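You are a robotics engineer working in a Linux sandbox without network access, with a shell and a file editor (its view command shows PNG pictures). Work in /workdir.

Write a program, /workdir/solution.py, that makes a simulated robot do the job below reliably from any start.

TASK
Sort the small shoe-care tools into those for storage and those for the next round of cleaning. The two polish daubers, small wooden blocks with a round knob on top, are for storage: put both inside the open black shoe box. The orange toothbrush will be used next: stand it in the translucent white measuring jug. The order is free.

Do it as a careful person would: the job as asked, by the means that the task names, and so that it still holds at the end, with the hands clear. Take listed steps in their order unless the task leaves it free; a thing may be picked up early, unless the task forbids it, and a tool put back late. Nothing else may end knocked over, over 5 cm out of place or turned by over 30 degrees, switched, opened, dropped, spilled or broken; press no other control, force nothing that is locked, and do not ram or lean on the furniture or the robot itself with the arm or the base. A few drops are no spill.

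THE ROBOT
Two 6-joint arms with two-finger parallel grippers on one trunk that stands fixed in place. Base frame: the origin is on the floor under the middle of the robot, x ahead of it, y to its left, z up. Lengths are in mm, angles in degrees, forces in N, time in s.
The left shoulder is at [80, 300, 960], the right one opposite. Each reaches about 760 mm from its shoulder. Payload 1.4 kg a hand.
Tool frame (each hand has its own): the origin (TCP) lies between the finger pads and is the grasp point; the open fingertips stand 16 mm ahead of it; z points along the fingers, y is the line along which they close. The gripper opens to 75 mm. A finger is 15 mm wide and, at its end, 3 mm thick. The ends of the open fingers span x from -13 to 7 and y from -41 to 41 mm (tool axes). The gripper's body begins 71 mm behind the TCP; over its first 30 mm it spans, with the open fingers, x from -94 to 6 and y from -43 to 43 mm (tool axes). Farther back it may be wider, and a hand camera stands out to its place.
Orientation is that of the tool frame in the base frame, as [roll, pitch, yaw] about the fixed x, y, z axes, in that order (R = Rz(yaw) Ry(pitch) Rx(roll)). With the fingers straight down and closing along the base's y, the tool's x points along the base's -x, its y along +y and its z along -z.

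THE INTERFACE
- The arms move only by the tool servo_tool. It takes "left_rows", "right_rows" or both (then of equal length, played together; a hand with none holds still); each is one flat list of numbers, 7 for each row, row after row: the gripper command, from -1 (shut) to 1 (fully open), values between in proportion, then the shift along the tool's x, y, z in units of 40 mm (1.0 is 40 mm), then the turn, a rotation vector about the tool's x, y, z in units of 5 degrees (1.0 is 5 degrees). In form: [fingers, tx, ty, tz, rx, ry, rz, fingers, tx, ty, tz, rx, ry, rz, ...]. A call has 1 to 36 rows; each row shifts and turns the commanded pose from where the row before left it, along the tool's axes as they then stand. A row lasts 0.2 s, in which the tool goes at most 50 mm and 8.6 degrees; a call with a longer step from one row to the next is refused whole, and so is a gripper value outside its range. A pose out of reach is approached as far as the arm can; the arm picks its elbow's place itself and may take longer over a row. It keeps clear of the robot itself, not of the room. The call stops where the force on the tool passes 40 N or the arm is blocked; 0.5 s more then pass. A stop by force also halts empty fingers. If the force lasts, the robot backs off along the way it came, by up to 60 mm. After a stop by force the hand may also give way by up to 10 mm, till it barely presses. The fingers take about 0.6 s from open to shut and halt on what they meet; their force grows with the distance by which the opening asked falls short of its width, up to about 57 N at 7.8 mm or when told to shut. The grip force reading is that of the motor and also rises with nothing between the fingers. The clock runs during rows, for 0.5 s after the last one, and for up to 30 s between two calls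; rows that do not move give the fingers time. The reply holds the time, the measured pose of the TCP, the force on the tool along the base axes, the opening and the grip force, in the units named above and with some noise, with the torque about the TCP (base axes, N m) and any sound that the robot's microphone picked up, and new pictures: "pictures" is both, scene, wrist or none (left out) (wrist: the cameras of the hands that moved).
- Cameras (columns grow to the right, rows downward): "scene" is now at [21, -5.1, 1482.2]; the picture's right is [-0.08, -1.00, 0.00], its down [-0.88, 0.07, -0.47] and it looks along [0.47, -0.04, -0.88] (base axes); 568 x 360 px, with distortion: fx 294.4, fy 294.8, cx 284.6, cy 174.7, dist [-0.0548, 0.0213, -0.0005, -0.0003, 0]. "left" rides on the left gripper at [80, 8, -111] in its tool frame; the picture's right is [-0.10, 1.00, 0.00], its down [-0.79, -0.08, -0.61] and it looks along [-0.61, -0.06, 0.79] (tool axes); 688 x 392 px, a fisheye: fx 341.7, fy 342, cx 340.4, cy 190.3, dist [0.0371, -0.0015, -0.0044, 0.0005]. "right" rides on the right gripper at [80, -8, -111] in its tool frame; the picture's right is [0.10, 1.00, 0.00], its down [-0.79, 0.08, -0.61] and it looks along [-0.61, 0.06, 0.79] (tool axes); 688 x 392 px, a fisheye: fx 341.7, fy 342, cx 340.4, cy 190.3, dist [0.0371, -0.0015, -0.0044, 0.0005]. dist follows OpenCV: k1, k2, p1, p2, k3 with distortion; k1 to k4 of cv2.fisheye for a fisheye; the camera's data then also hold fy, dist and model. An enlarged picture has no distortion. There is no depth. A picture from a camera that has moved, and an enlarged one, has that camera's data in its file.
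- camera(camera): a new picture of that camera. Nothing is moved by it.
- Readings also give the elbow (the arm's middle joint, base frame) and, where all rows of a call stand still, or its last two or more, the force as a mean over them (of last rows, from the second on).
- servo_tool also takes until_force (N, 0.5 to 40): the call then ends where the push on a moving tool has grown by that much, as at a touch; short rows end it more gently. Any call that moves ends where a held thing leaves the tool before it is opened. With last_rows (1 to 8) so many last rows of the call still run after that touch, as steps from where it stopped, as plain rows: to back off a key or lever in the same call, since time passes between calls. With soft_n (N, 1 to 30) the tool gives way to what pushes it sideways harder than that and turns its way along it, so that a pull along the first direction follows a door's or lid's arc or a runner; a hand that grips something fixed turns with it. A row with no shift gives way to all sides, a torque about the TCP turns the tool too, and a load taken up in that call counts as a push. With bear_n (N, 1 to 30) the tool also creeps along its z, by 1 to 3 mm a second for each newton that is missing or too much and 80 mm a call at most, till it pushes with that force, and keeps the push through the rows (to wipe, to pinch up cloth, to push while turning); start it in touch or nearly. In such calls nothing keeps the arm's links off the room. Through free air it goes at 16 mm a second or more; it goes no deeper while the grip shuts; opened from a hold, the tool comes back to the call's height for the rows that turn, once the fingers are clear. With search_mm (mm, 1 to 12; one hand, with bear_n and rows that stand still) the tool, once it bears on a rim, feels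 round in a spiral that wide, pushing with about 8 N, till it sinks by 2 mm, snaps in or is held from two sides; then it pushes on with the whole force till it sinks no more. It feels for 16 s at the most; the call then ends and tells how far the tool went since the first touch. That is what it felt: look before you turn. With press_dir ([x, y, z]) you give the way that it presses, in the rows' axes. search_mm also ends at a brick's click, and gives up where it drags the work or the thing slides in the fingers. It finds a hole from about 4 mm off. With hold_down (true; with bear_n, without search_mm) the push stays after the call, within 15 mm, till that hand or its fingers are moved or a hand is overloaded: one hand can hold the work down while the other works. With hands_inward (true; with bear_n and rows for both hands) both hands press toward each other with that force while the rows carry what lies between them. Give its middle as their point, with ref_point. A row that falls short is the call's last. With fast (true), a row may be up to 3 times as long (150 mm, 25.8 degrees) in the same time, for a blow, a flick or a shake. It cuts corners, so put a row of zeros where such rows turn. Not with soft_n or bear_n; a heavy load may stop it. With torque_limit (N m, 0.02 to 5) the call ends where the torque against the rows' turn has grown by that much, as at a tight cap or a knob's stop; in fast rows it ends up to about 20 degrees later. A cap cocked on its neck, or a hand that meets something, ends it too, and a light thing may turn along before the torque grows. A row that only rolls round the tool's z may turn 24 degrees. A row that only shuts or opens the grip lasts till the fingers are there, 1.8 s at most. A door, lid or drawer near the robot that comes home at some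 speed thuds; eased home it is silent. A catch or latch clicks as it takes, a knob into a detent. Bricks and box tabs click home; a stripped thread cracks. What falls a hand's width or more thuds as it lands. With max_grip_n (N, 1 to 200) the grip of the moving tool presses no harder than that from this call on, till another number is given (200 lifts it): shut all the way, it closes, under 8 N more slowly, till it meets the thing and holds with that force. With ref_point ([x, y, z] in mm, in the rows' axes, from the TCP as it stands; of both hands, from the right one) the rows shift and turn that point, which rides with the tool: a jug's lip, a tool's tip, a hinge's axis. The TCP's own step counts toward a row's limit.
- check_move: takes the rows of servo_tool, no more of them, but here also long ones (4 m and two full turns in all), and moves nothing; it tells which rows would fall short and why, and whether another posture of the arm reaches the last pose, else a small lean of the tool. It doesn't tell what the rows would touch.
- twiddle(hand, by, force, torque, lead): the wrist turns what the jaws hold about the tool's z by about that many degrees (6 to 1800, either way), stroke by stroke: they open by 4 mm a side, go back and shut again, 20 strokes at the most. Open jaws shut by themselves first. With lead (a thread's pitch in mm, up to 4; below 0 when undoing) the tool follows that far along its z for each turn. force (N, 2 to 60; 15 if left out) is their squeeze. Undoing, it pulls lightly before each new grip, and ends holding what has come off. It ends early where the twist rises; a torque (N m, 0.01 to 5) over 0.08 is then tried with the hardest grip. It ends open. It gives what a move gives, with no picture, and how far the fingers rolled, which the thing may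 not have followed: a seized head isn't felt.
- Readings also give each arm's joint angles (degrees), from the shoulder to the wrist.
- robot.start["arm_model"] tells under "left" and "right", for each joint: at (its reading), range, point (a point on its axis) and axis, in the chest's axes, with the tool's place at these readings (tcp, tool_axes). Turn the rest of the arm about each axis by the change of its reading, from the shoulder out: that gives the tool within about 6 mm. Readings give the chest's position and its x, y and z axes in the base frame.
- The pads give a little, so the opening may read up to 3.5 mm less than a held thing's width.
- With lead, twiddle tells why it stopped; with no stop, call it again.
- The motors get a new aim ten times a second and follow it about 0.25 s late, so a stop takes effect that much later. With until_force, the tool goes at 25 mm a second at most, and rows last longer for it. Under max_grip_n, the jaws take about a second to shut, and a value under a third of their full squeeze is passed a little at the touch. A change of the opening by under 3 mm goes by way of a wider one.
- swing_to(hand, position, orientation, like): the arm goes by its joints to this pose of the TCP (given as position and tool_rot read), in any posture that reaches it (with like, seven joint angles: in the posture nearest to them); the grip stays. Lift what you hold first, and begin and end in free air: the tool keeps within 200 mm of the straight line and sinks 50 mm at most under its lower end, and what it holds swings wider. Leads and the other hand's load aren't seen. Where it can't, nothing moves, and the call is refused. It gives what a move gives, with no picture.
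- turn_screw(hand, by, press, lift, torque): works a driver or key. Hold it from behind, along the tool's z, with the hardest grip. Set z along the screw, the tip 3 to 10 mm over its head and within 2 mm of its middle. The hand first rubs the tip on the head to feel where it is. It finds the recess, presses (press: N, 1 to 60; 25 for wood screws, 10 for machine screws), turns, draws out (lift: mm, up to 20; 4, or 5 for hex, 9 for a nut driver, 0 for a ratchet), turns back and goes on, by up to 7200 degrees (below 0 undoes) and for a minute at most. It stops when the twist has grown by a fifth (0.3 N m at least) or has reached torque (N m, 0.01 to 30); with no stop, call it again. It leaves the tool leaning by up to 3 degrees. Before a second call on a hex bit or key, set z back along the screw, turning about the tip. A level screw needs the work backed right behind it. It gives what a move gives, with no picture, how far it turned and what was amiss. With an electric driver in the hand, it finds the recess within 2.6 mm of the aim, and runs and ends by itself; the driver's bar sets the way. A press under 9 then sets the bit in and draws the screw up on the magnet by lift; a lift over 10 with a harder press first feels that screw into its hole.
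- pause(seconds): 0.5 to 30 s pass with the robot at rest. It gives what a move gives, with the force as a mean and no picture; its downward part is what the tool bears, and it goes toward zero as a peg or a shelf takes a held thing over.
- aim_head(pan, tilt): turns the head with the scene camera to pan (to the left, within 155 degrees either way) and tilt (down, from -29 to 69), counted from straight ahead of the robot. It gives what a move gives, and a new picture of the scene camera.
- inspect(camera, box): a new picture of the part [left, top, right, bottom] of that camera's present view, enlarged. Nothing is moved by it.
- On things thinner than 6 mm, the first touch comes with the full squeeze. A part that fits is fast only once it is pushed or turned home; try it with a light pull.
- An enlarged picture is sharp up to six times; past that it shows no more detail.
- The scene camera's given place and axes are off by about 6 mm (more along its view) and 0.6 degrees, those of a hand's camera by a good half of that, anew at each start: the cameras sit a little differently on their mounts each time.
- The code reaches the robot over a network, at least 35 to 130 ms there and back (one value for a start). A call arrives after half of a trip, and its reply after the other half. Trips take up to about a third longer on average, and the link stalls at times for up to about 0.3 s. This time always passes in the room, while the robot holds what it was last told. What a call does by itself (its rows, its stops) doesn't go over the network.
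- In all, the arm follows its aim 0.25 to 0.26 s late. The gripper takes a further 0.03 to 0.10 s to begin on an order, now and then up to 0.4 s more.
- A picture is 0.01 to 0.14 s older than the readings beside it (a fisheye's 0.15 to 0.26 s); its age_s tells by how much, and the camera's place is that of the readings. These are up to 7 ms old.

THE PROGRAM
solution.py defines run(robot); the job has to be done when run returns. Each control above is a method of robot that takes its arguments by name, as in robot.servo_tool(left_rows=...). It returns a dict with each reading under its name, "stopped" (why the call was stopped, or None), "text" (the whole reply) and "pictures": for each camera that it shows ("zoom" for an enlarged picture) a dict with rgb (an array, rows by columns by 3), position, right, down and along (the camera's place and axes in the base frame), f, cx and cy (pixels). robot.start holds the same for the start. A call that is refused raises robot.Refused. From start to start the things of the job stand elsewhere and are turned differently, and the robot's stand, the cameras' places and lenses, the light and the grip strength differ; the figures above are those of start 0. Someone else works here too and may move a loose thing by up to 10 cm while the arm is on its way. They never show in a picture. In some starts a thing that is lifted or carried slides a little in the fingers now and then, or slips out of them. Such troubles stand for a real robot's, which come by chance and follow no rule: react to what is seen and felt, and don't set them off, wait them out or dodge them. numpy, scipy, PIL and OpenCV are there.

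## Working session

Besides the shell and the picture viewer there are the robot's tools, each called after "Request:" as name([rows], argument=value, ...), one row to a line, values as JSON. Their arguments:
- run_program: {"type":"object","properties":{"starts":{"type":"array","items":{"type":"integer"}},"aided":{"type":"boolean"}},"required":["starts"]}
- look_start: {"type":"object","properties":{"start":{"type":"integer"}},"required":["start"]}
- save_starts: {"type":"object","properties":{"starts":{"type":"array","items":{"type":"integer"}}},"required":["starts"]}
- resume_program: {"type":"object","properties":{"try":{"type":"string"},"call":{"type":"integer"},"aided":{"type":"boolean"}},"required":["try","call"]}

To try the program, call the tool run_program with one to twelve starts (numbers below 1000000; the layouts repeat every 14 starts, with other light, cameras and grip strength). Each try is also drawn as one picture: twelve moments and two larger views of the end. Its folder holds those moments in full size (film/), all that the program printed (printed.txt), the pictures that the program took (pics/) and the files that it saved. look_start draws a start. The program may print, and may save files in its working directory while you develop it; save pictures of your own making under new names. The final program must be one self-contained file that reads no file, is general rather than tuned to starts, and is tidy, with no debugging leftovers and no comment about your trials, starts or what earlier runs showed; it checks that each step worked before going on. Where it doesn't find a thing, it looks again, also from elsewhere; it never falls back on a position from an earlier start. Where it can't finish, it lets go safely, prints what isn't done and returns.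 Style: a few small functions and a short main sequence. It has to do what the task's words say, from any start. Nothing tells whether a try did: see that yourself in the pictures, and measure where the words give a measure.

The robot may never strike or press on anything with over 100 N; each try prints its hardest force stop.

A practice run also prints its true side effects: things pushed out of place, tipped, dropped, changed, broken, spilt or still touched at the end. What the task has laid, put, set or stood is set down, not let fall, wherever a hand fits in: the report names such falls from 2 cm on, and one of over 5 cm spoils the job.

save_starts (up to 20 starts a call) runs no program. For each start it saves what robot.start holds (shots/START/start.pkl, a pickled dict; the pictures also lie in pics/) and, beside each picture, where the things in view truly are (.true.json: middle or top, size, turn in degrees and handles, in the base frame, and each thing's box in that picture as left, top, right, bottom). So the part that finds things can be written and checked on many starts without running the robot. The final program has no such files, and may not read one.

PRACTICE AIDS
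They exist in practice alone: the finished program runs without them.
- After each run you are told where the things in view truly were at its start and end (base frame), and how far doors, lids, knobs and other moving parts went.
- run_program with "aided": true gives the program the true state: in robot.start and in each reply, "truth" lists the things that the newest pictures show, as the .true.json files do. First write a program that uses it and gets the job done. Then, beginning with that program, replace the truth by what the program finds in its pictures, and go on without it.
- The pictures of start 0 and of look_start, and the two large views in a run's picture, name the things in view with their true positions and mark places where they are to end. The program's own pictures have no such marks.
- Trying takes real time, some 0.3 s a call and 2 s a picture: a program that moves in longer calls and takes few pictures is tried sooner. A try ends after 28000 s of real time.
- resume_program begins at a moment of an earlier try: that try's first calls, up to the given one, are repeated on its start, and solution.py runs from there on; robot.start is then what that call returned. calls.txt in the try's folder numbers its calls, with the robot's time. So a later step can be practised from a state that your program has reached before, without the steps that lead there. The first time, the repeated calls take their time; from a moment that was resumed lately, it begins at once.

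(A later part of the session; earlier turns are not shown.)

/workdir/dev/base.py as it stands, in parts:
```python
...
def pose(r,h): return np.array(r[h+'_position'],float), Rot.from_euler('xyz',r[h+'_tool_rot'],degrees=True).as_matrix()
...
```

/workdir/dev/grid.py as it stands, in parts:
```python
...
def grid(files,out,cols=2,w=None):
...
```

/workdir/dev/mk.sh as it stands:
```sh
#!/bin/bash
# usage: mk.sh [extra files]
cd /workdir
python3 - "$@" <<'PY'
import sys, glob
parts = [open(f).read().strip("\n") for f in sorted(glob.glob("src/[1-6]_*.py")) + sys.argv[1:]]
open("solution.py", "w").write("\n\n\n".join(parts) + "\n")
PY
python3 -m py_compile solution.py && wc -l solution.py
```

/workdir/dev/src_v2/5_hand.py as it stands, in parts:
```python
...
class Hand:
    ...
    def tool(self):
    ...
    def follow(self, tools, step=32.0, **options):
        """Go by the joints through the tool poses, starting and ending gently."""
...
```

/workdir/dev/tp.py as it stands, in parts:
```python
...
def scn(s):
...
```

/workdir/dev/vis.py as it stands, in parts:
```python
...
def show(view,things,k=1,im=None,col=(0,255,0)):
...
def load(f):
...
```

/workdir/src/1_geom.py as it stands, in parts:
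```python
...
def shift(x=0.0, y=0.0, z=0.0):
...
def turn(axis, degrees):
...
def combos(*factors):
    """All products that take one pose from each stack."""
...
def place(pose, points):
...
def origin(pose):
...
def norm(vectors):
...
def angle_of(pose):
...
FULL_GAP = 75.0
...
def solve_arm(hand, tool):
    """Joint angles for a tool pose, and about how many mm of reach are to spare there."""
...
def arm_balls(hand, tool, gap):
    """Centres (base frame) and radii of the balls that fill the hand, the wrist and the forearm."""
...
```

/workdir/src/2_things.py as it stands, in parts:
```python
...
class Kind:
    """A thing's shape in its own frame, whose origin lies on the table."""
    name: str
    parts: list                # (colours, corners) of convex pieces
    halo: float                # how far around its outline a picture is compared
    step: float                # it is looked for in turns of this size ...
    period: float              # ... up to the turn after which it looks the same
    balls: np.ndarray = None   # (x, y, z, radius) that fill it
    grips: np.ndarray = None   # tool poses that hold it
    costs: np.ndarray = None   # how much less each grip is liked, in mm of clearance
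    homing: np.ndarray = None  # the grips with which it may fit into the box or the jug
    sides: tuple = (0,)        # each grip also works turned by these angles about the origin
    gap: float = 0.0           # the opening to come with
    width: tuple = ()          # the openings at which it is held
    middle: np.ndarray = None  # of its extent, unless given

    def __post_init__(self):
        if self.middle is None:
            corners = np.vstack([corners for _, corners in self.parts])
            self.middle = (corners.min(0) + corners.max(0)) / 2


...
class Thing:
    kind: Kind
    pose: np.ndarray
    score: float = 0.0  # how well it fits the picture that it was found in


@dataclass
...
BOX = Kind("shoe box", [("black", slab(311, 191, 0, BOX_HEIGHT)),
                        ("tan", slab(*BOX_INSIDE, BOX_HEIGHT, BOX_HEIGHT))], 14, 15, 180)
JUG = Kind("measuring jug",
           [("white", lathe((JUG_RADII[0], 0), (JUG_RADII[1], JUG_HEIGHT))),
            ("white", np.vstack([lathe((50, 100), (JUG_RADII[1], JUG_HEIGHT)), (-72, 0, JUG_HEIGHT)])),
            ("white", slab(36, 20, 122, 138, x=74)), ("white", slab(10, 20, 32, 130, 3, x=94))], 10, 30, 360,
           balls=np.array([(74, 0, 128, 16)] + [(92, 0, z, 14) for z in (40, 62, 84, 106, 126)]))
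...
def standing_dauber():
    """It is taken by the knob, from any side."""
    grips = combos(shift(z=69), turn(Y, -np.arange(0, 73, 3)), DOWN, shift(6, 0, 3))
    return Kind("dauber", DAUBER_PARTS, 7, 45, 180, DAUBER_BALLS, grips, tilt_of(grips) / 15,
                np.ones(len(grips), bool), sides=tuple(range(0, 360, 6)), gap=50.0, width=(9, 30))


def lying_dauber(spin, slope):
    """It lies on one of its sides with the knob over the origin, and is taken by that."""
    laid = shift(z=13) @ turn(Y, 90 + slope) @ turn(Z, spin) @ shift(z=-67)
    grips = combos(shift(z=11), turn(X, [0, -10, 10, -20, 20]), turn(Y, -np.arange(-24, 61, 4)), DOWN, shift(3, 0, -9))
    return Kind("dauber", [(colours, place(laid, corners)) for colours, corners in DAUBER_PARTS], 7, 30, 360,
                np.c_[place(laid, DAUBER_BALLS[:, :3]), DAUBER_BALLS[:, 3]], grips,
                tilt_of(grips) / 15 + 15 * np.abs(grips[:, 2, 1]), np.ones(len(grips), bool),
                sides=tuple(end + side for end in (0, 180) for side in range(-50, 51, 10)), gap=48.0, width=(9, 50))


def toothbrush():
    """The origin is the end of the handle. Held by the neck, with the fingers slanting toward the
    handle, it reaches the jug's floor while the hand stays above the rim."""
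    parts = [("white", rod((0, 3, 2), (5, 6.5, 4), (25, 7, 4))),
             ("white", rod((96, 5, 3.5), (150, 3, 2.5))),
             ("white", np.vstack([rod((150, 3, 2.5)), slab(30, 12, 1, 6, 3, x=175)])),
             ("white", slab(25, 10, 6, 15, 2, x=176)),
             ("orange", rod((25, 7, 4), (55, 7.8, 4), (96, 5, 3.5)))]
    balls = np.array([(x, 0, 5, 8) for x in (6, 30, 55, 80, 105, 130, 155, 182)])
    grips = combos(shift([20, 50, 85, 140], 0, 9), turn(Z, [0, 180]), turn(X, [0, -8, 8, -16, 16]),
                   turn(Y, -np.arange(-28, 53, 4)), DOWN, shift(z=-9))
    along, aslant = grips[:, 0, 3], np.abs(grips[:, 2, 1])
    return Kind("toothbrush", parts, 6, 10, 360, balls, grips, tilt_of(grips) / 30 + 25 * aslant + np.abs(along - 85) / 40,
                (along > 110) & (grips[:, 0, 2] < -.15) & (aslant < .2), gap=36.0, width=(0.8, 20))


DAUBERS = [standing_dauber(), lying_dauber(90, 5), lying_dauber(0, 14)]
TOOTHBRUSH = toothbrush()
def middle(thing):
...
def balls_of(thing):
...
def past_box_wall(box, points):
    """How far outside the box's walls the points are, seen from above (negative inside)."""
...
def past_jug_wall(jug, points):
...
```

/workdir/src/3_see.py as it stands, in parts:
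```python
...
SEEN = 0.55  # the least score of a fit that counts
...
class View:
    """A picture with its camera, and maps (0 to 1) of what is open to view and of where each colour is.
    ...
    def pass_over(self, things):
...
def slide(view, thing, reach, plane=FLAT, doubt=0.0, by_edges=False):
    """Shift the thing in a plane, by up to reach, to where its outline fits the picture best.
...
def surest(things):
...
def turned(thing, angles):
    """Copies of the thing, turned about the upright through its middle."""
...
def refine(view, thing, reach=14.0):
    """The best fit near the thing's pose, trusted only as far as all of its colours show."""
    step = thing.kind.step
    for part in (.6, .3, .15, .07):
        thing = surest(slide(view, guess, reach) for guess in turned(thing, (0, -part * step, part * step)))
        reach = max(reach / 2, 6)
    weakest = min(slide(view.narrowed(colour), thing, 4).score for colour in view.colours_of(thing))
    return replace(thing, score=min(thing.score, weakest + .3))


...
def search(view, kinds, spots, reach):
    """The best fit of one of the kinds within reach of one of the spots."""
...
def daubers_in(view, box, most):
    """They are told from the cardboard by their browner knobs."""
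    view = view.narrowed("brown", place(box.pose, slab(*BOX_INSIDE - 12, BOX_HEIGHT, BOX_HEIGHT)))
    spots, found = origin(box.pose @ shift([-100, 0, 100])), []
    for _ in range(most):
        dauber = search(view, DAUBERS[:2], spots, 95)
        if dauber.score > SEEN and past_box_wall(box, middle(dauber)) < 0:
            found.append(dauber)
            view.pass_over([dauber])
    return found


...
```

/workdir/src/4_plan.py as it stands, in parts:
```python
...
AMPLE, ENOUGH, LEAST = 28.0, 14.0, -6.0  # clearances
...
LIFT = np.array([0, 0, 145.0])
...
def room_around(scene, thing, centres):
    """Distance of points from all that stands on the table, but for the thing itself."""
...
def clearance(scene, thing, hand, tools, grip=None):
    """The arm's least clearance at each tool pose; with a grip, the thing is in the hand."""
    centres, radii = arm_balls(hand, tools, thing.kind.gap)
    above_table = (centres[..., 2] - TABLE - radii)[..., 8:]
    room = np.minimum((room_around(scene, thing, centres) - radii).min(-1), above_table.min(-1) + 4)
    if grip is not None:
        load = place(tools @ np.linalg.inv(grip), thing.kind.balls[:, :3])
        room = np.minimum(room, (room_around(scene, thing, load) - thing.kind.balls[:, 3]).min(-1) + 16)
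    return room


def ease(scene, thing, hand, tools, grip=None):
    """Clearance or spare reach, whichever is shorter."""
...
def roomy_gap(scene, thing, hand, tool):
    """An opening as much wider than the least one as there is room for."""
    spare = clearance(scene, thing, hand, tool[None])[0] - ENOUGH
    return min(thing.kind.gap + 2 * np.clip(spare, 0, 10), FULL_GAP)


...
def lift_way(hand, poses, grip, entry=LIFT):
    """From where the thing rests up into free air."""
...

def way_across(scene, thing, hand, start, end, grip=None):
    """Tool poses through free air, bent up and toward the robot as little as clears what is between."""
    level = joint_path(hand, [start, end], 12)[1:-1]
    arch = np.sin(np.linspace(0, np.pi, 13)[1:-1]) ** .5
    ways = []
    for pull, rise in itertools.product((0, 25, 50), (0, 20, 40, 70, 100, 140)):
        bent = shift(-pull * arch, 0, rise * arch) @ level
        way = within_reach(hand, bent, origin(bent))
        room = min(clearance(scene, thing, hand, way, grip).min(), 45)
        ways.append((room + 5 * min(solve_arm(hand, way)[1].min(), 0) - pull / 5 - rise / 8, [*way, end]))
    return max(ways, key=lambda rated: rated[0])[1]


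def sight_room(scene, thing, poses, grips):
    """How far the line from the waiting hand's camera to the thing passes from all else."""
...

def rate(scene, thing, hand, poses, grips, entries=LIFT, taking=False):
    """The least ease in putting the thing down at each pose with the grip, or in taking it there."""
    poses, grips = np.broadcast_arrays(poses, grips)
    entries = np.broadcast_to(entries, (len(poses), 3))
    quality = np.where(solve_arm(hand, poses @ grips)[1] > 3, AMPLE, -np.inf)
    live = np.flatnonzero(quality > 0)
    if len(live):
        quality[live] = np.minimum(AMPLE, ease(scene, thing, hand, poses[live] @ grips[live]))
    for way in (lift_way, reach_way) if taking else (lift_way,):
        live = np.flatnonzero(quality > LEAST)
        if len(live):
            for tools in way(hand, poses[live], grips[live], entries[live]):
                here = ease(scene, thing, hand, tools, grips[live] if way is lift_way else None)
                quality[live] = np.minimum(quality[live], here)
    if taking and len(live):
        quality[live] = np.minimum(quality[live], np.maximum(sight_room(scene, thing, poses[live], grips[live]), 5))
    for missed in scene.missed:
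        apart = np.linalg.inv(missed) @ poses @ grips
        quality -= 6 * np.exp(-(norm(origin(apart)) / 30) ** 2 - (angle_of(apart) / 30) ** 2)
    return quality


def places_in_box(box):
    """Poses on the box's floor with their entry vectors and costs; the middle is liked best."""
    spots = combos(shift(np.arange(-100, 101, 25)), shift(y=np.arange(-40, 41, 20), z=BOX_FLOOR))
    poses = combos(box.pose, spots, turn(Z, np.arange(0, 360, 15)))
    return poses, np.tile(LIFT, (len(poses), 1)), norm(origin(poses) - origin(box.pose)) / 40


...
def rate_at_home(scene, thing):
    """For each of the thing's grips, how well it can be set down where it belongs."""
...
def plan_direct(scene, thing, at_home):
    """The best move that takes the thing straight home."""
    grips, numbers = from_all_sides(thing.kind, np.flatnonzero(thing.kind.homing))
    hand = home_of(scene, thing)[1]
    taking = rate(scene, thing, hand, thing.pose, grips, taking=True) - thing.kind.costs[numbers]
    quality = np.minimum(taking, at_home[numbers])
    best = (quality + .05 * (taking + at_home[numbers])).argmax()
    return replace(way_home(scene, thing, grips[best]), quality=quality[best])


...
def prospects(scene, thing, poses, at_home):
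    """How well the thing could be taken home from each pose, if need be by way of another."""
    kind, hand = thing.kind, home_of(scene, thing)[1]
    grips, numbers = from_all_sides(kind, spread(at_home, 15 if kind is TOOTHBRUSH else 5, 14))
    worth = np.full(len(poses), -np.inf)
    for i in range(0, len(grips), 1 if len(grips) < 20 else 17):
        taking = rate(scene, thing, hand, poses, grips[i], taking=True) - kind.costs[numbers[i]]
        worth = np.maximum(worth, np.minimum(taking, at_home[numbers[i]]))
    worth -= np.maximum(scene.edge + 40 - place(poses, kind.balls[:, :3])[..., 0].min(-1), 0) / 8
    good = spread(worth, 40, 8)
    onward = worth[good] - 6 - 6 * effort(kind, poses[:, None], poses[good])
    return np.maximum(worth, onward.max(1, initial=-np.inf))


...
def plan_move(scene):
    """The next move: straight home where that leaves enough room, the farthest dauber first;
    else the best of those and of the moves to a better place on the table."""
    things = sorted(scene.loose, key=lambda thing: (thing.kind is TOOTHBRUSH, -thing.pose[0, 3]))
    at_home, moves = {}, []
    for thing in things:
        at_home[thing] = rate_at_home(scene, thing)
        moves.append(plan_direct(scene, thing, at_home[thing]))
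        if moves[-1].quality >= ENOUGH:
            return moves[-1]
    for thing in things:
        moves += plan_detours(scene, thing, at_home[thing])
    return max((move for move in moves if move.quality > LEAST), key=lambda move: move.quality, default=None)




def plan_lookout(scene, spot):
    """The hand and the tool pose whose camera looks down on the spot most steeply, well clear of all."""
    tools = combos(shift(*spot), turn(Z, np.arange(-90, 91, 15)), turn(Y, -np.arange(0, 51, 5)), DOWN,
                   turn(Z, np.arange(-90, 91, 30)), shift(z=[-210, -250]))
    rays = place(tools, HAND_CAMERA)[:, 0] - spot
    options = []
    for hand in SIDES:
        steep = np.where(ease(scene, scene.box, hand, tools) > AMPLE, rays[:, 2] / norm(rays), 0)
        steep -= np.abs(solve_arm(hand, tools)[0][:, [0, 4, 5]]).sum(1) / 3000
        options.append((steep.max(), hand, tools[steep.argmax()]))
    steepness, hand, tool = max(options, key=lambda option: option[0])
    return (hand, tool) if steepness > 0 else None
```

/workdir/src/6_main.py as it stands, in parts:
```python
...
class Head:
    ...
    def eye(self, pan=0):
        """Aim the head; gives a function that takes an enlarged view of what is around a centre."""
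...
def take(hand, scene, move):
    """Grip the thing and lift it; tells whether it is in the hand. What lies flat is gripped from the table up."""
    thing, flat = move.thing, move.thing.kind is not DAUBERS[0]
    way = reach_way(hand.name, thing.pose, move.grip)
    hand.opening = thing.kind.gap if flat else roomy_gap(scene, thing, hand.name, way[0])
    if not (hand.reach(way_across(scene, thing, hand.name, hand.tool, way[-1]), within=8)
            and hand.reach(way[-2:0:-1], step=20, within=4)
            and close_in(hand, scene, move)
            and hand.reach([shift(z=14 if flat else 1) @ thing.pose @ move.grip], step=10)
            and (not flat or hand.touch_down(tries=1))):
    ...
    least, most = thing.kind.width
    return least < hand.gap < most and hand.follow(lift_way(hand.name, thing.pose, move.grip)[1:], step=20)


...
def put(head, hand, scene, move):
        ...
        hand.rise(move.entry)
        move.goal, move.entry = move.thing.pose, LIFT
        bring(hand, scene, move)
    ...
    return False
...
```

```bash
cd /workdir && grep -E "survey| M |sight|aim|lower" runs/013_start117/trace.txt | cut -c1-190; echo; grep -E "survey| M |sight|aim|lower" runs/013_start115/trace.txt | cut -c1-190 | tail -12; echo; grep -B14 "take False" runs/013_start118/trace.txt | cut -c1-150
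```

```text
survey sho[589, 212]/-4:0.67 mea[568, -202]/66:0.90 too[515, -45]/6:0.89 dau[532, 8]/175:0.86 dau[691, 58]/47:0.90 inbox injug 0 edge 442.0 offset [0, 0, 0]
 M l dau -> box Q26 tilt 27 aslant 0.0
  sight [5, 4, 6] 0.91
  aim True [617, 212, 753]
  lower True dz 2 gap 23.2
survey sho[591, 215]/-4:0.68 mea[569, -200]/66:0.89 too[519, -43]/6:0.89 dau[695, 61]/47:0.89 inbox dau[616, 208]/20:0.81 injug 0 edge 446.0 offset [3, 2, 0]
 M r too -> [537, -120] Q12 tilt 24 aslant 0.0
  sight [-3, 6, -8] 0.93
  lower True dz 3 gap 6.2
survey sho[590, 218]/-5:0.67 mea[568, -195]/66:0.92 too[491, -44]/120:0.92 dau[693, 65]/49:0.89 inbox dau[614, 210]/-16:0.76 injug 0 edge 442.0 offset [2, 6, 0]
 M r too -> jug Q15 tilt 14 aslant -0.14
  sight [-14, -6, 3] 0.17
survey sho[590, 218]/-5:0.66 mea[568, -195]/66:0.91 too[574, -80]/121:0.94 dau[693, 65]/49:0.88 inbox dau[613, 210]/73:0.74 injug 0 edge 442.0 offset [2, 6, 0]
 M l dau -> box Q8 tilt 66 aslant 0.0
  sight [-1, 2, 7] 0.89
  aim True [664, 212, 753]
  lower True dz 13 gap 24.4
survey sho[590, 219]/174:0.68 mea[568, -195]/64:0.91 too[573, -79]/121:0.94 inbox dau[616, 213]/79:0.78 dau[686, 203]/16:0.70 injug 0 edge 442.0 offset [1, 7, 0]
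 M l too -> [647, -86] Q2 tilt 44 aslant 0.0
  sight [-1, -2, 16] 0.81
  sight [1, -4, -1] 0.77
  lower True dz 10 gap 12.4
survey sho[590, 216]/175:0.66 mea[559, -200]/78:0.92 too[563, -40]/151:0.94 inbox dau[613, 208]/28:0.73 dau[686, 199]/45:0.70 injug 0 edge 442.0 offset [1, 3, 0]
 M r too -> jug Q24 tilt 24 aslant 0.0
  sight [8, 7, -1] 1.00
  aim True [523, -216, 755]
  lower True dz -16 gap 7.6
survey sho[594, 219]/-5:0.66 mea[563, -194]/80:0.89 inbox dau[621, 212]/41:0.73 dau[690, 204]/18:0.73 injug 1 edge 446.0 offset [6, 8, 0]

survey sho[572, 284]/0:0.62 mea[490, -227]/126:0.90 too[621, -12]/0:0.91 inbox dau[516, 291]/135:0.74 dau[637, 309]/31:0.68 injug 0 edge 414.0 offset [6, -5, 0]
 M l too -> [507, 87] Q14 tilt 44 aslant 0.0
  sight [1, -9, -9] 0.93
  sight [3, -1, -3] 0.95
  lower True dz 5 gap 10.3
survey sho[573, 279]/0:0.62 mea[492, -234]/125:0.90 too[556, -2]/-75:0.91 inbox dau[520, 286]/41:0.76 dau[640, 302]/1:0.71 injug 0 edge 418.0 offset [8, -11, 0]
 M r too -> jug Q15 tilt 14 aslant 0.14
  sight [-1, 14, 1] 0.97
  sight [0, 0, 4] 0.97
  aim True [478, -247, 754]
  lower True dz 6 gap 7.0
survey sho[573, 286]/-1:0.62 mea[499, -224]/126:0.88 inbox dau[640, 309]/69:0.73 dau[517, 293]/93:0.72 injug 1 edge 402.0 offset [7, -3, 0]

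   l 1   t 53.4 at [540, 223, 804] gap 70.2 F [-7, 1, 0] 
   l 2   t 54.4 at [540, 224, 804] gap 70.2 F [-1, 1, 0] 
   l 10   t 57.1 at [542, 223, 941] gap 70.2 F [15, -2, 3] want [540, 224, 949] sp 23 
   l 11   t 59.9 at [368, 381, 1122] gap 70.2 F [4, -2, 5] want [370, 380, 1120] sp 80 
survey sho[565, 223]/89:0.70 mea[522, -258]/34:0.95 too[560, -96]/-19:0.94 dau[651, 21]/20:0.92 inbox dau[546, 226]/108:0.78 injug 0 edge 394.0 offset
 M r too -> [550, -120] Q20 tilt 8 aslant 0.0
   r 14   t 73.5 at [509, -83, 936] gap 36.0 F [1, -1, 1] want [509, -79, 931] sp 19 
   r 7   t 75.5 at [511, -78, 825] gap 36.0 F [-4, -3, 1] want [509, -79, 822] sp 17 
  sight [1, 9, -6] 1.13
   r 3   t 77.6 at [512, -71, 810] gap 36.0 F [-4, -3, 1] want [511, -70, 809] sp 15 
   r 5   t 79.2 at [517, -71, 776] gap 36.0 F [1, 0, 2] want [517, -72, 776] sp 15 
   r 20 bear  t 83.8 at [517, -70, 767] gap 36.0 F [1, 0, 6] 
   r 1   t 84.8 at [519, -68, 767] gap 0.0 F [-3, -2, 6] 
   r 2   t 85.7 at [519, -68, 767] gap 0.0 F [-3, -1, 5] 
  take False gap 0.0
```

View /workdir/runs/013_start117/film.png

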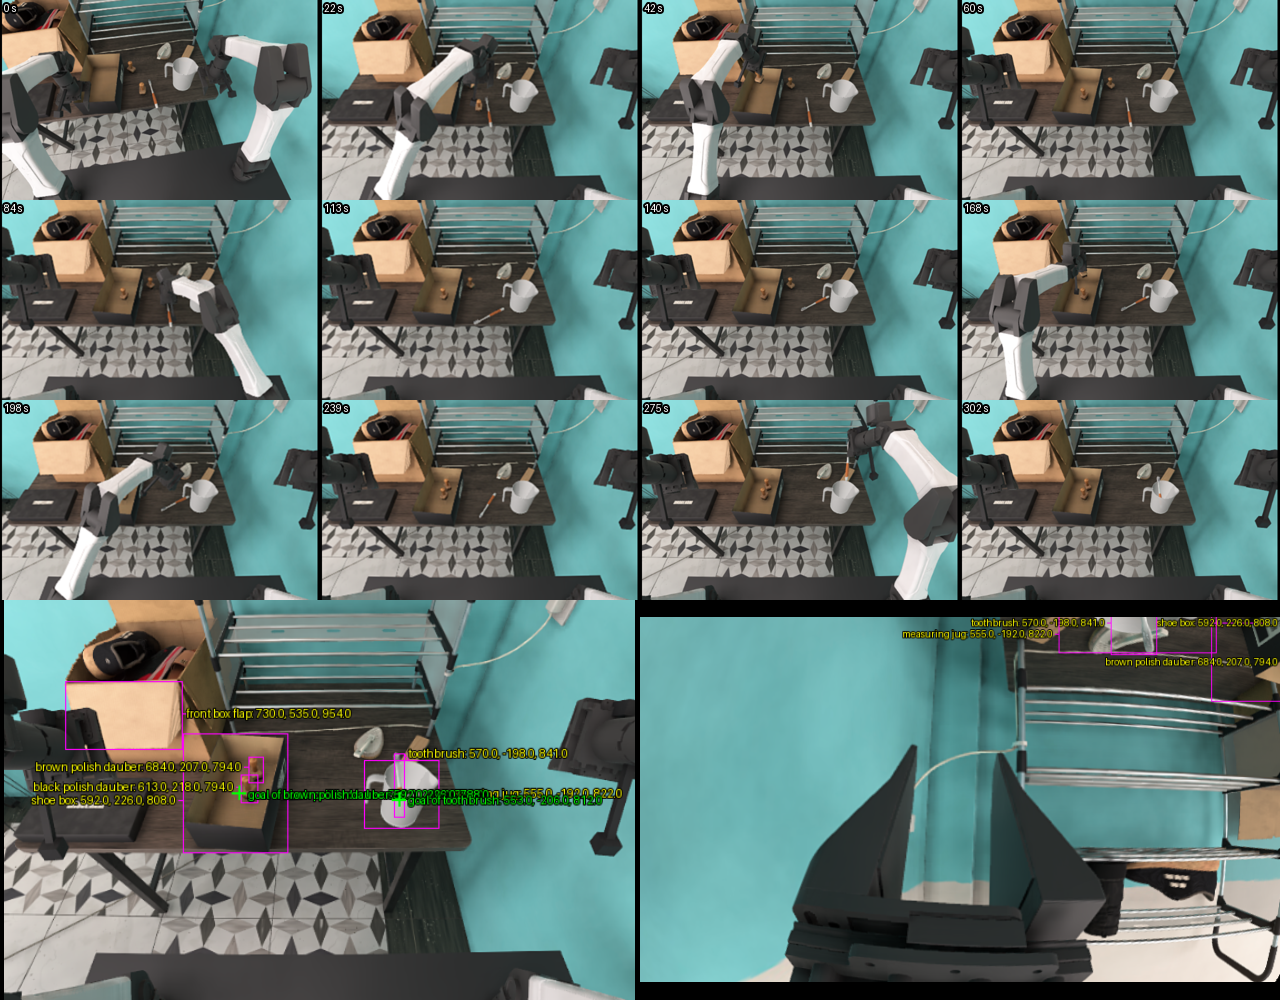

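```bash
cd /workdir && cat > dev/mc2.py <<'EOF'
import sys
exec(open('dev/tp.py').read().split("if __name__")[0])
from multiprocessing import Pool
def moved(seed):
    rng=np.random.default_rng(seed); sc=scn(seed%14)
    th=[t for t in sc.loose if t.kind is TOOTHBRUSH][0]; k=th.kind
    for d,x in zip([t for t in sc.loose if t is not th],(-50,50)): sc.loose.remove(d); sc.in_box.append(Thing(d.kind,sc.box.pose@shift(x,0,3)))
    if seed%28>=14:
        m=plan_move(sc)
        if not m.home: th.pose=m.goal
    for _ in range(2000):
        a=rng.uniform(0,6.3); d=rng.uniform(60,100); m=shift(95)
        P=shift(d*np.cos(a),d*np.sin(a))@th.pose@m@turn(Z,rng.uniform(-10,10))@np.linalg.inv(m); p=place(P,k.balls[:,:3])
        r=(room_around(sc,th,p)-k.balls[:,3]).min()
        if r>2 and origin(P@m)[0]>sc.edge+10 and origin(P@m)[0]<720 and past_box_wall(sc.box,p).min()>0 and past_jug_wall(sc.jug,p).min()>0: th.pose=P; return sc,th,r
def one(seed):
    sc,th,room=moved(seed); start=f'{seed} {middle(th)[:2].round()} yaw {np.degrees(np.arctan2(th.pose[1,0],th.pose[0,0])):.0f} room {room:.0f}'; Q=[]; t0=time.time()
    pull=way_out(sc,th) if 'way_out' in globals() else np.zeros(3); b=balls_of(th)
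    lift=min((room_around(sc,th,b[:,:3]+pull+h*Z)-b[:,3]).min() for h in range(10,150,10)); start+=f' pull {norm(pull[:2]):.0f} lift {lift:.0f}'
    for k in range(8):
        if not sc.loose: break
        m=plan_move(sc)
        if not m: return False,start,Q,time.time()-t0,lift
        Q.append(round(m.quality)); sc.loose.remove(m.thing); (sc.in_box if m.home else sc.loose).append(Thing(m.thing.kind,m.goal))
    return not sc.loose,start,Q,time.time()-t0,lift
if __name__=='__main__':
    n=int(sys.argv[1])
    with Pool(2) as P: R=P.map(one,range(n),1)
    print('ok',sum(r[0] for r in R),'of',n,'lowQ',sum(r[0] and min(r[2])<8 for r in R),'moves',np.mean([len(r[2]) for r in R]),'time',np.mean([r[3] for r in R]))
    for r in R:
        if not r[0] or min(r[2])<8 or r[4]<8: print(r[0],r[1],r[2])
EOF
time python3 dev/mc2.py 112
```

```text
ok 111 of 112 lowQ 3 moves 1.4375 time 2.692987614444324
True 5 [ 548. -119.] yaw 6 room 15 pull 0 lift -10 [-1, 9, 17, 22]
True 14 [ 549. -163.] yaw 134 room 12 pull 0 lift 3 [18]
True 19 [580.  29.] yaw 104 room 13 pull 0 lift 13 [3, 20]
True 42 [ 492. -159.] yaw 140 room 8 pull 0 lift -1 [14]
True 47 [569. -36.] yaw 102 room 15 pull 0 lift -10 [0, 22]
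True 48 [ 413. -139.] yaw 127 room 4 pull 0 lift -6 [11]
True 52 [540. -20.] yaw -80 room 16 pull 0 lift 6 [14, 23]
True 75 [475. -88.] yaw 105 room 9 pull 0 lift -1 [15]
True 76 [ 431. -120.] yaw 116 room 10 pull 0 lift 0 [15]
False 103 [589. -37.] yaw 94 room 14 pull 0 lift -15 []
True 108 [ 547. -128.] yaw -98 room 12 pull 0 lift 2 [17]
real	3m30.243s
user	6m55.833s
sys	0m0.856s
```

```bash
cd /workdir && python3 - <<'EOF'
s=open('src/2_things.py').read()
s=s.replace('''    gap: float = 0.0           # the opening to come with
    width: tuple = ()          # the openings at which it is held
''','''    gaps: tuple = ()           # the least and the most opening to come with
    width: tuple = ()          # the least and the most opening at which it is held
''')
s=s.replace("gap=50.0,","gaps=(50, 70),").replace("gap=48.0,","gaps=(48, 56),").replace("gap=36.0,","gaps=(36, 36),")
s=s.replace('''    score: float = 0.0  # how well it fits the picture that it was found in
''','''    score: float = 0.0        # how well it fits the picture that it was found in
    aside: np.ndarray = None  # the shift by which it is drawn clear before it is lifted
''')
s=s.replace("shift([20, 50, 85, 140], 0, 9)","shift([20, 50, 85, 112, 140, 174], 0, 9)").replace("(along > 110) &","(along == 140) &")
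s=s.replace("along, aslant = grips[:, 0, 3], np.abs(grips[:, 2, 1])","along, aslant = origin(grips @ shift(z=9))[:, 0].round(), np.abs(grips[:, 2, 1])")
open('src/2_things.py','w').write(s)
s=open('src/4_plan.py').read()
s=s.replace("arm_balls(hand, tools, thing.kind.gap)","arm_balls(hand, tools, thing.kind.gaps[0])")
s=s.replace('''    spare = clearance(scene, thing, hand, tool[None])[0] - ENOUGH
    return min(thing.kind.gap + 2 * np.clip(spare, 0, 10), FULL_GAP)
''','''    least, most = thing.kind.gaps
    return np.clip(least + 2 * (clearance(scene, thing, hand, tool[None])[0] - ENOUGH), least, most)
''')
s=s.replace('''def way_across(''','''def way_out(scene, thing):
    """The shift that draws the thing out from under the jug's handle or away from a wall, if need be."""
    pulls = origin(combos(turn(Z, np.arange(0, 360, 30)), shift([0, 20, 40, 60, 80], 0, 10)))[:, None, None]
    balls = balls_of(thing)
    paths = (pulls * np.linspace(.25, 1, 4)[:, None, None], pulls + np.arange(15, 150, 15)[:, None, None] * Z)
    drawn, lifted = [(room_around(scene, thing, balls[:, :3] + path) - balls[:, 3]).min((1, 2)) for path in paths]
    worth = np.minimum(np.minimum(drawn + 12, lifted), 18) - norm(pulls).ravel() / 20
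    return shift(*pulls[worth.argmax()].ravel())


def way_across(''')
a=s.index('def rate(scene'); b=s.index('def places_in_box')
s=s[:a]+'''def rate(scene, thing, hand, poses, grips, entries=LIFT, aside=None):
    """The least ease in putting the thing down at each pose with the grip or, given the shift
    that draws it aside, in taking it from there."""
    poses, grips = np.broadcast_arrays(poses, grips)
    entries = np.broadcast_to(entries, (len(poses), 3))
    quality = np.where(solve_arm(hand, poses @ grips)[1] > 3, AMPLE, -np.inf)
    live = np.flatnonzero(quality > 0)
    if len(live):
        quality[live] = np.minimum(AMPLE, ease(scene, thing, hand, poses[live] @ grips[live]))
    for way, starts in [(lift_way, poses)] if aside is None else [(lift_way, aside @ poses), (reach_way, poses)]:
        live = np.flatnonzero(quality > LEAST)
        if len(live):
            for tools in way(hand, starts[live], grips[live], entries[live]):
                here = ease(scene, thing, hand, tools, grips[live] if way is lift_way else None)
                quality[live] = np.minimum(quality[live], here)
    if aside is not None and len(live):
        quality[live] = np.minimum(quality[live], np.maximum(sight_room(scene, thing, poses[live], grips[live]), 5))
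    for missed in scene.missed:
        apart = np.linalg.inv(missed) @ poses @ grips
        quality -= 6 * np.exp(-(norm(origin(apart)) / 30) ** 2 - (angle_of(apart) / 30) ** 2)
    return quality


'''+s[b:]
s=s.replace("thing.pose, grips, taking=True)","thing.pose, grips, aside=thing.aside)").replace("poses, grips[i], taking=True)","poses, grips[i], aside=np.eye(4))")
s=s.replace('''        at_home[thing] = rate_at_home(scene, thing)
''','''        thing.aside, at_home[thing] = way_out(scene, thing), rate_at_home(scene, thing)
''')
s=s.replace("\n\n\n\n\ndef plan_lookout","\n\n\ndef plan_lookout")
open('src/4_plan.py','w').write(s)
s=open('src/6_main.py').read()
s=s.replace("hand.opening = thing.kind.gap if flat else roomy_gap(","hand.opening = roomy_gap(")
s=s.replace("hand.follow(lift_way(hand.name, thing.pose, move.grip)[1:], step=20)","hand.follow(lift_way(hand.name, thing.aside @ thing.pose, move.grip), step=20)")
s=s.replace("move.goal, move.entry = move.thing.pose, LIFT","move.goal, move.entry = move.thing.aside @ move.thing.pose, LIFT")
open('src/6_main.py','w').write(s)
s=open('src/3_see.py').read()
s=s.replace('''        dauber = search(view, DAUBERS[:2], spots, 95)
        if dauber.score > SEEN and past_box_wall(box, middle(dauber)) < 0:
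            found.append(dauber)
            view.pass_over([dauber])
''','''        for kind in DAUBERS[:2]:
            dauber = search(view, [kind], spots, 95)
            if dauber.score > SEEN and past_box_wall(box, middle(dauber)) < 0:
                found.append(dauber)
                view.pass_over([dauber])
                break
''')
open('src/3_see.py','w').write(s)
s=open('dev/mc2.py').read()
s=s.replace("way_out(sc,th) if","origin(way_out(sc,th)) if")
open('dev/mc2.py','w').write(s)
EOF
grep -n "kind.gap\b\|taking=True" src/*.py; time python3 dev/mc2.py 112
```

```text
ok 112 of 112 lowQ 1 moves 1.4464285714285714 time 2.3545416508402144
True 19 [599.  48.] yaw 144 room 31 pull 0 lift 31 [3, 22]
real	3m2.961s
user	6m2.360s
sys	0m0.835s
```

```bash
cd /workdir && cat >> dev/vis.py <<'EOF'
SP=origin(combos(shift([480,660]),shift(y=np.arange(-450,451,180))))
WP=np.array([600.,30,800])
def overviews(run):
    return [f for f in sorted(glob.glob(run+'/pics/*_zoom.json')) if json.load(open(f))['f']<700]
EOF
cat > dev/t12.py <<'EOF'
exec(open('dev/vis.py').read())
ims=[]
for run in sorted(glob.glob('runs/013_*')):
    f=overviews(run)[-1]; v=View(load(f),WP,620)
    b=search(v,[BOX],SP,130); e=slide(v,b,8,by_edges=True); j=search(v,[JUG],SP,130)
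    im=np.hstack([show(v,[b]),cv2.cvtColor((v.colours['tan']*255).astype(np.uint8),cv2.COLOR_GRAY2BGR)])
    v.pass_over([b,j]); b2=search(v,[BOX],SP,130); j2=search(v,[JUG],SP,130)
    print(run[-3:],f'box {b.score:.2f} with edges {e.score:.2f} false {b2.score:.2f} {slide(v,b2,8,by_edges=True).score:.2f} | jug {j.score:.2f} false {j2.score:.2f}',v.open.shape)
    if run[-3:] in('115','117'): ims.append(im)
grid(ims,'dev/v.png',1,w=1300)
EOF
python3 dev/t12.py
```

```text
114 box 0.73 with edges 0.91 false 0.43 0.34 | jug 0.95 false 0.29 (357, 568)
115 box 0.62 with edges 0.79 false 0.34 0.26 | jug 0.87 false 0.29 (357, 568)
116 box 0.85 with edges 0.95 false 0.42 0.37 | jug 0.93 false 0.31 (357, 568)
117 box 0.68 with edges 0.80 false 0.35 0.20 | jug 0.89 false 0.34 (357, 568)
118 box 0.68 with edges 0.89 false 0.37 0.30 | jug 0.92 false 0.31 (357, 568)
119 box 0.72 with edges 0.88 false 0.42 0.22 | jug 0.92 false 0.32 (357, 568)
120 box 0.73 with edges 0.80 false 0.43 0.33 | jug 0.92 false 0.25 (357, 568)
121 box 0.69 with edges 0.86 false 0.44 0.37 | jug 0.93 false 0.28 (357, 568)
122 box 0.72 with edges 0.89 false 0.34 0.22 | jug 0.84 false 0.35 (357, 568)
123 box 0.62 with edges 0.72 false 0.35 0.30 | jug 0.91 false 0.27 (357, 568)
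124 box 0.67 with edges 0.83 false 0.33 0.24 | jug 0.92 false 0.32 (357, 568)
125 box 0.72 with edges 0.86 false 0.39 0.35 | jug 0.95 false 0.26 (357, 568)
```

View /workdir/dev/v.png

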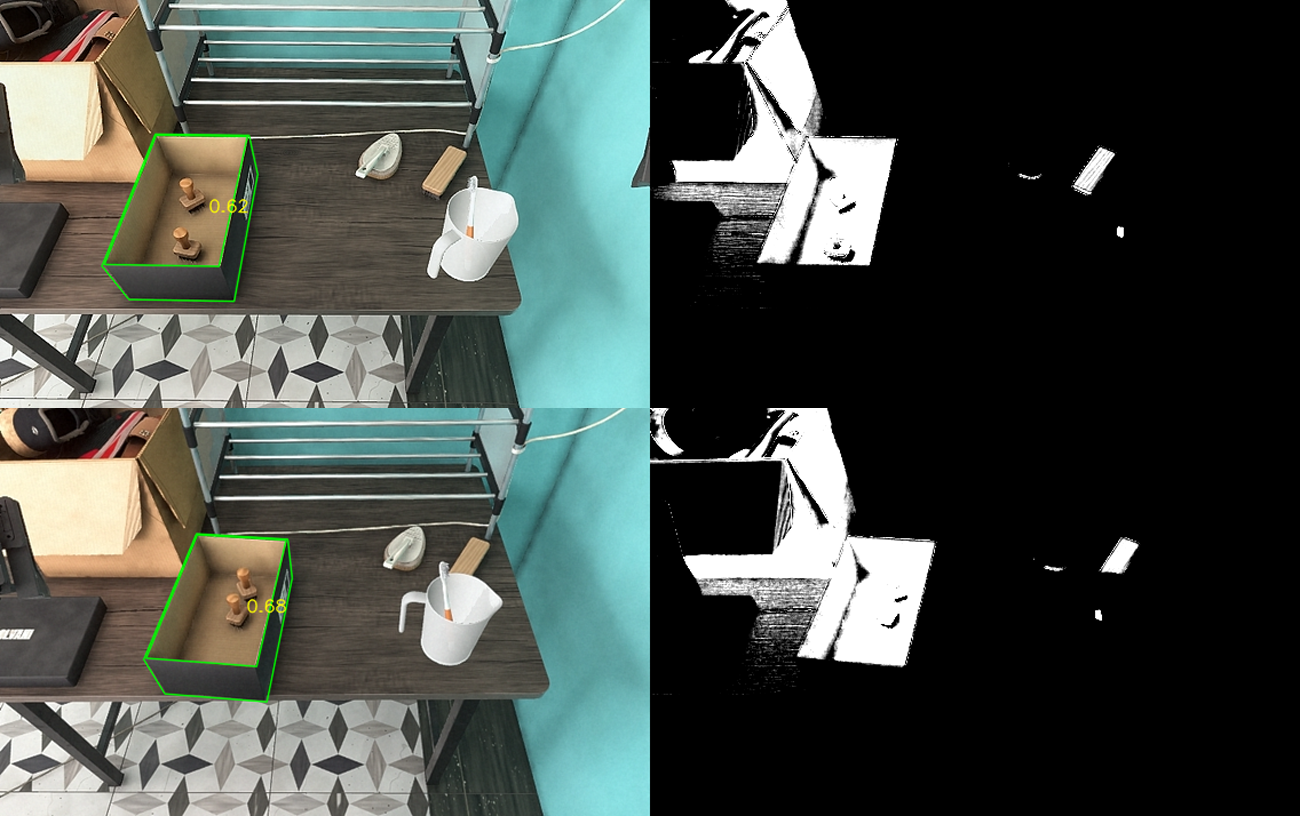

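```bash
cd /workdir && python3 - <<'EOF'
s=open('src/3_see.py').read()
s=s.replace('''    step = thing.kind.step
    for part in (.6, .3, .15, .07):
        thing = surest(slide(view, guess, reach) for guess in turned(thing, (0, -part * step, part * step)))
''','''    for part in (.6, .3, .15, .07):
        angles = part * thing.kind.step * np.array([0, -1, 1])
        thing = surest(slide(view, guess, reach, by_edges=thing.kind is BOX) for guess in turned(thing, angles))
''')
open('src/3_see.py','w').write(s)
EOF
dev/mk.sh dev/trace.py; python3 - <<'EOF'
import sys,glob,re,cv2; sys.path.insert(0,'/workdir/dev')
from grid import grid
ims=[]
for run in sorted(glob.glob('/workdir/runs/013_*')):
    calls=open(run+'/calls.txt').read().split('\n')
    pics=[f for f in sorted(glob.glob(run+'/pics/*_right.png'))[1:]]
    for f in pics:
        im=cv2.imread(f)
        ims.append((f,im))
import json
sel=[im[:330,200:490] for f,im in ims if json.load(open(f[:-3]+'json'))['position'][2]>900 and (im[200:300,325:355].mean(-1)<110).mean()>.3 and (im[20:150,300:380].min(-1)>130).mean()>.03]
print(len(ims),len(sel)); grid(sel[:18],'/workdir/dev/v.png',6)
EOF
```

```text
1160 solution.py
43 28
```

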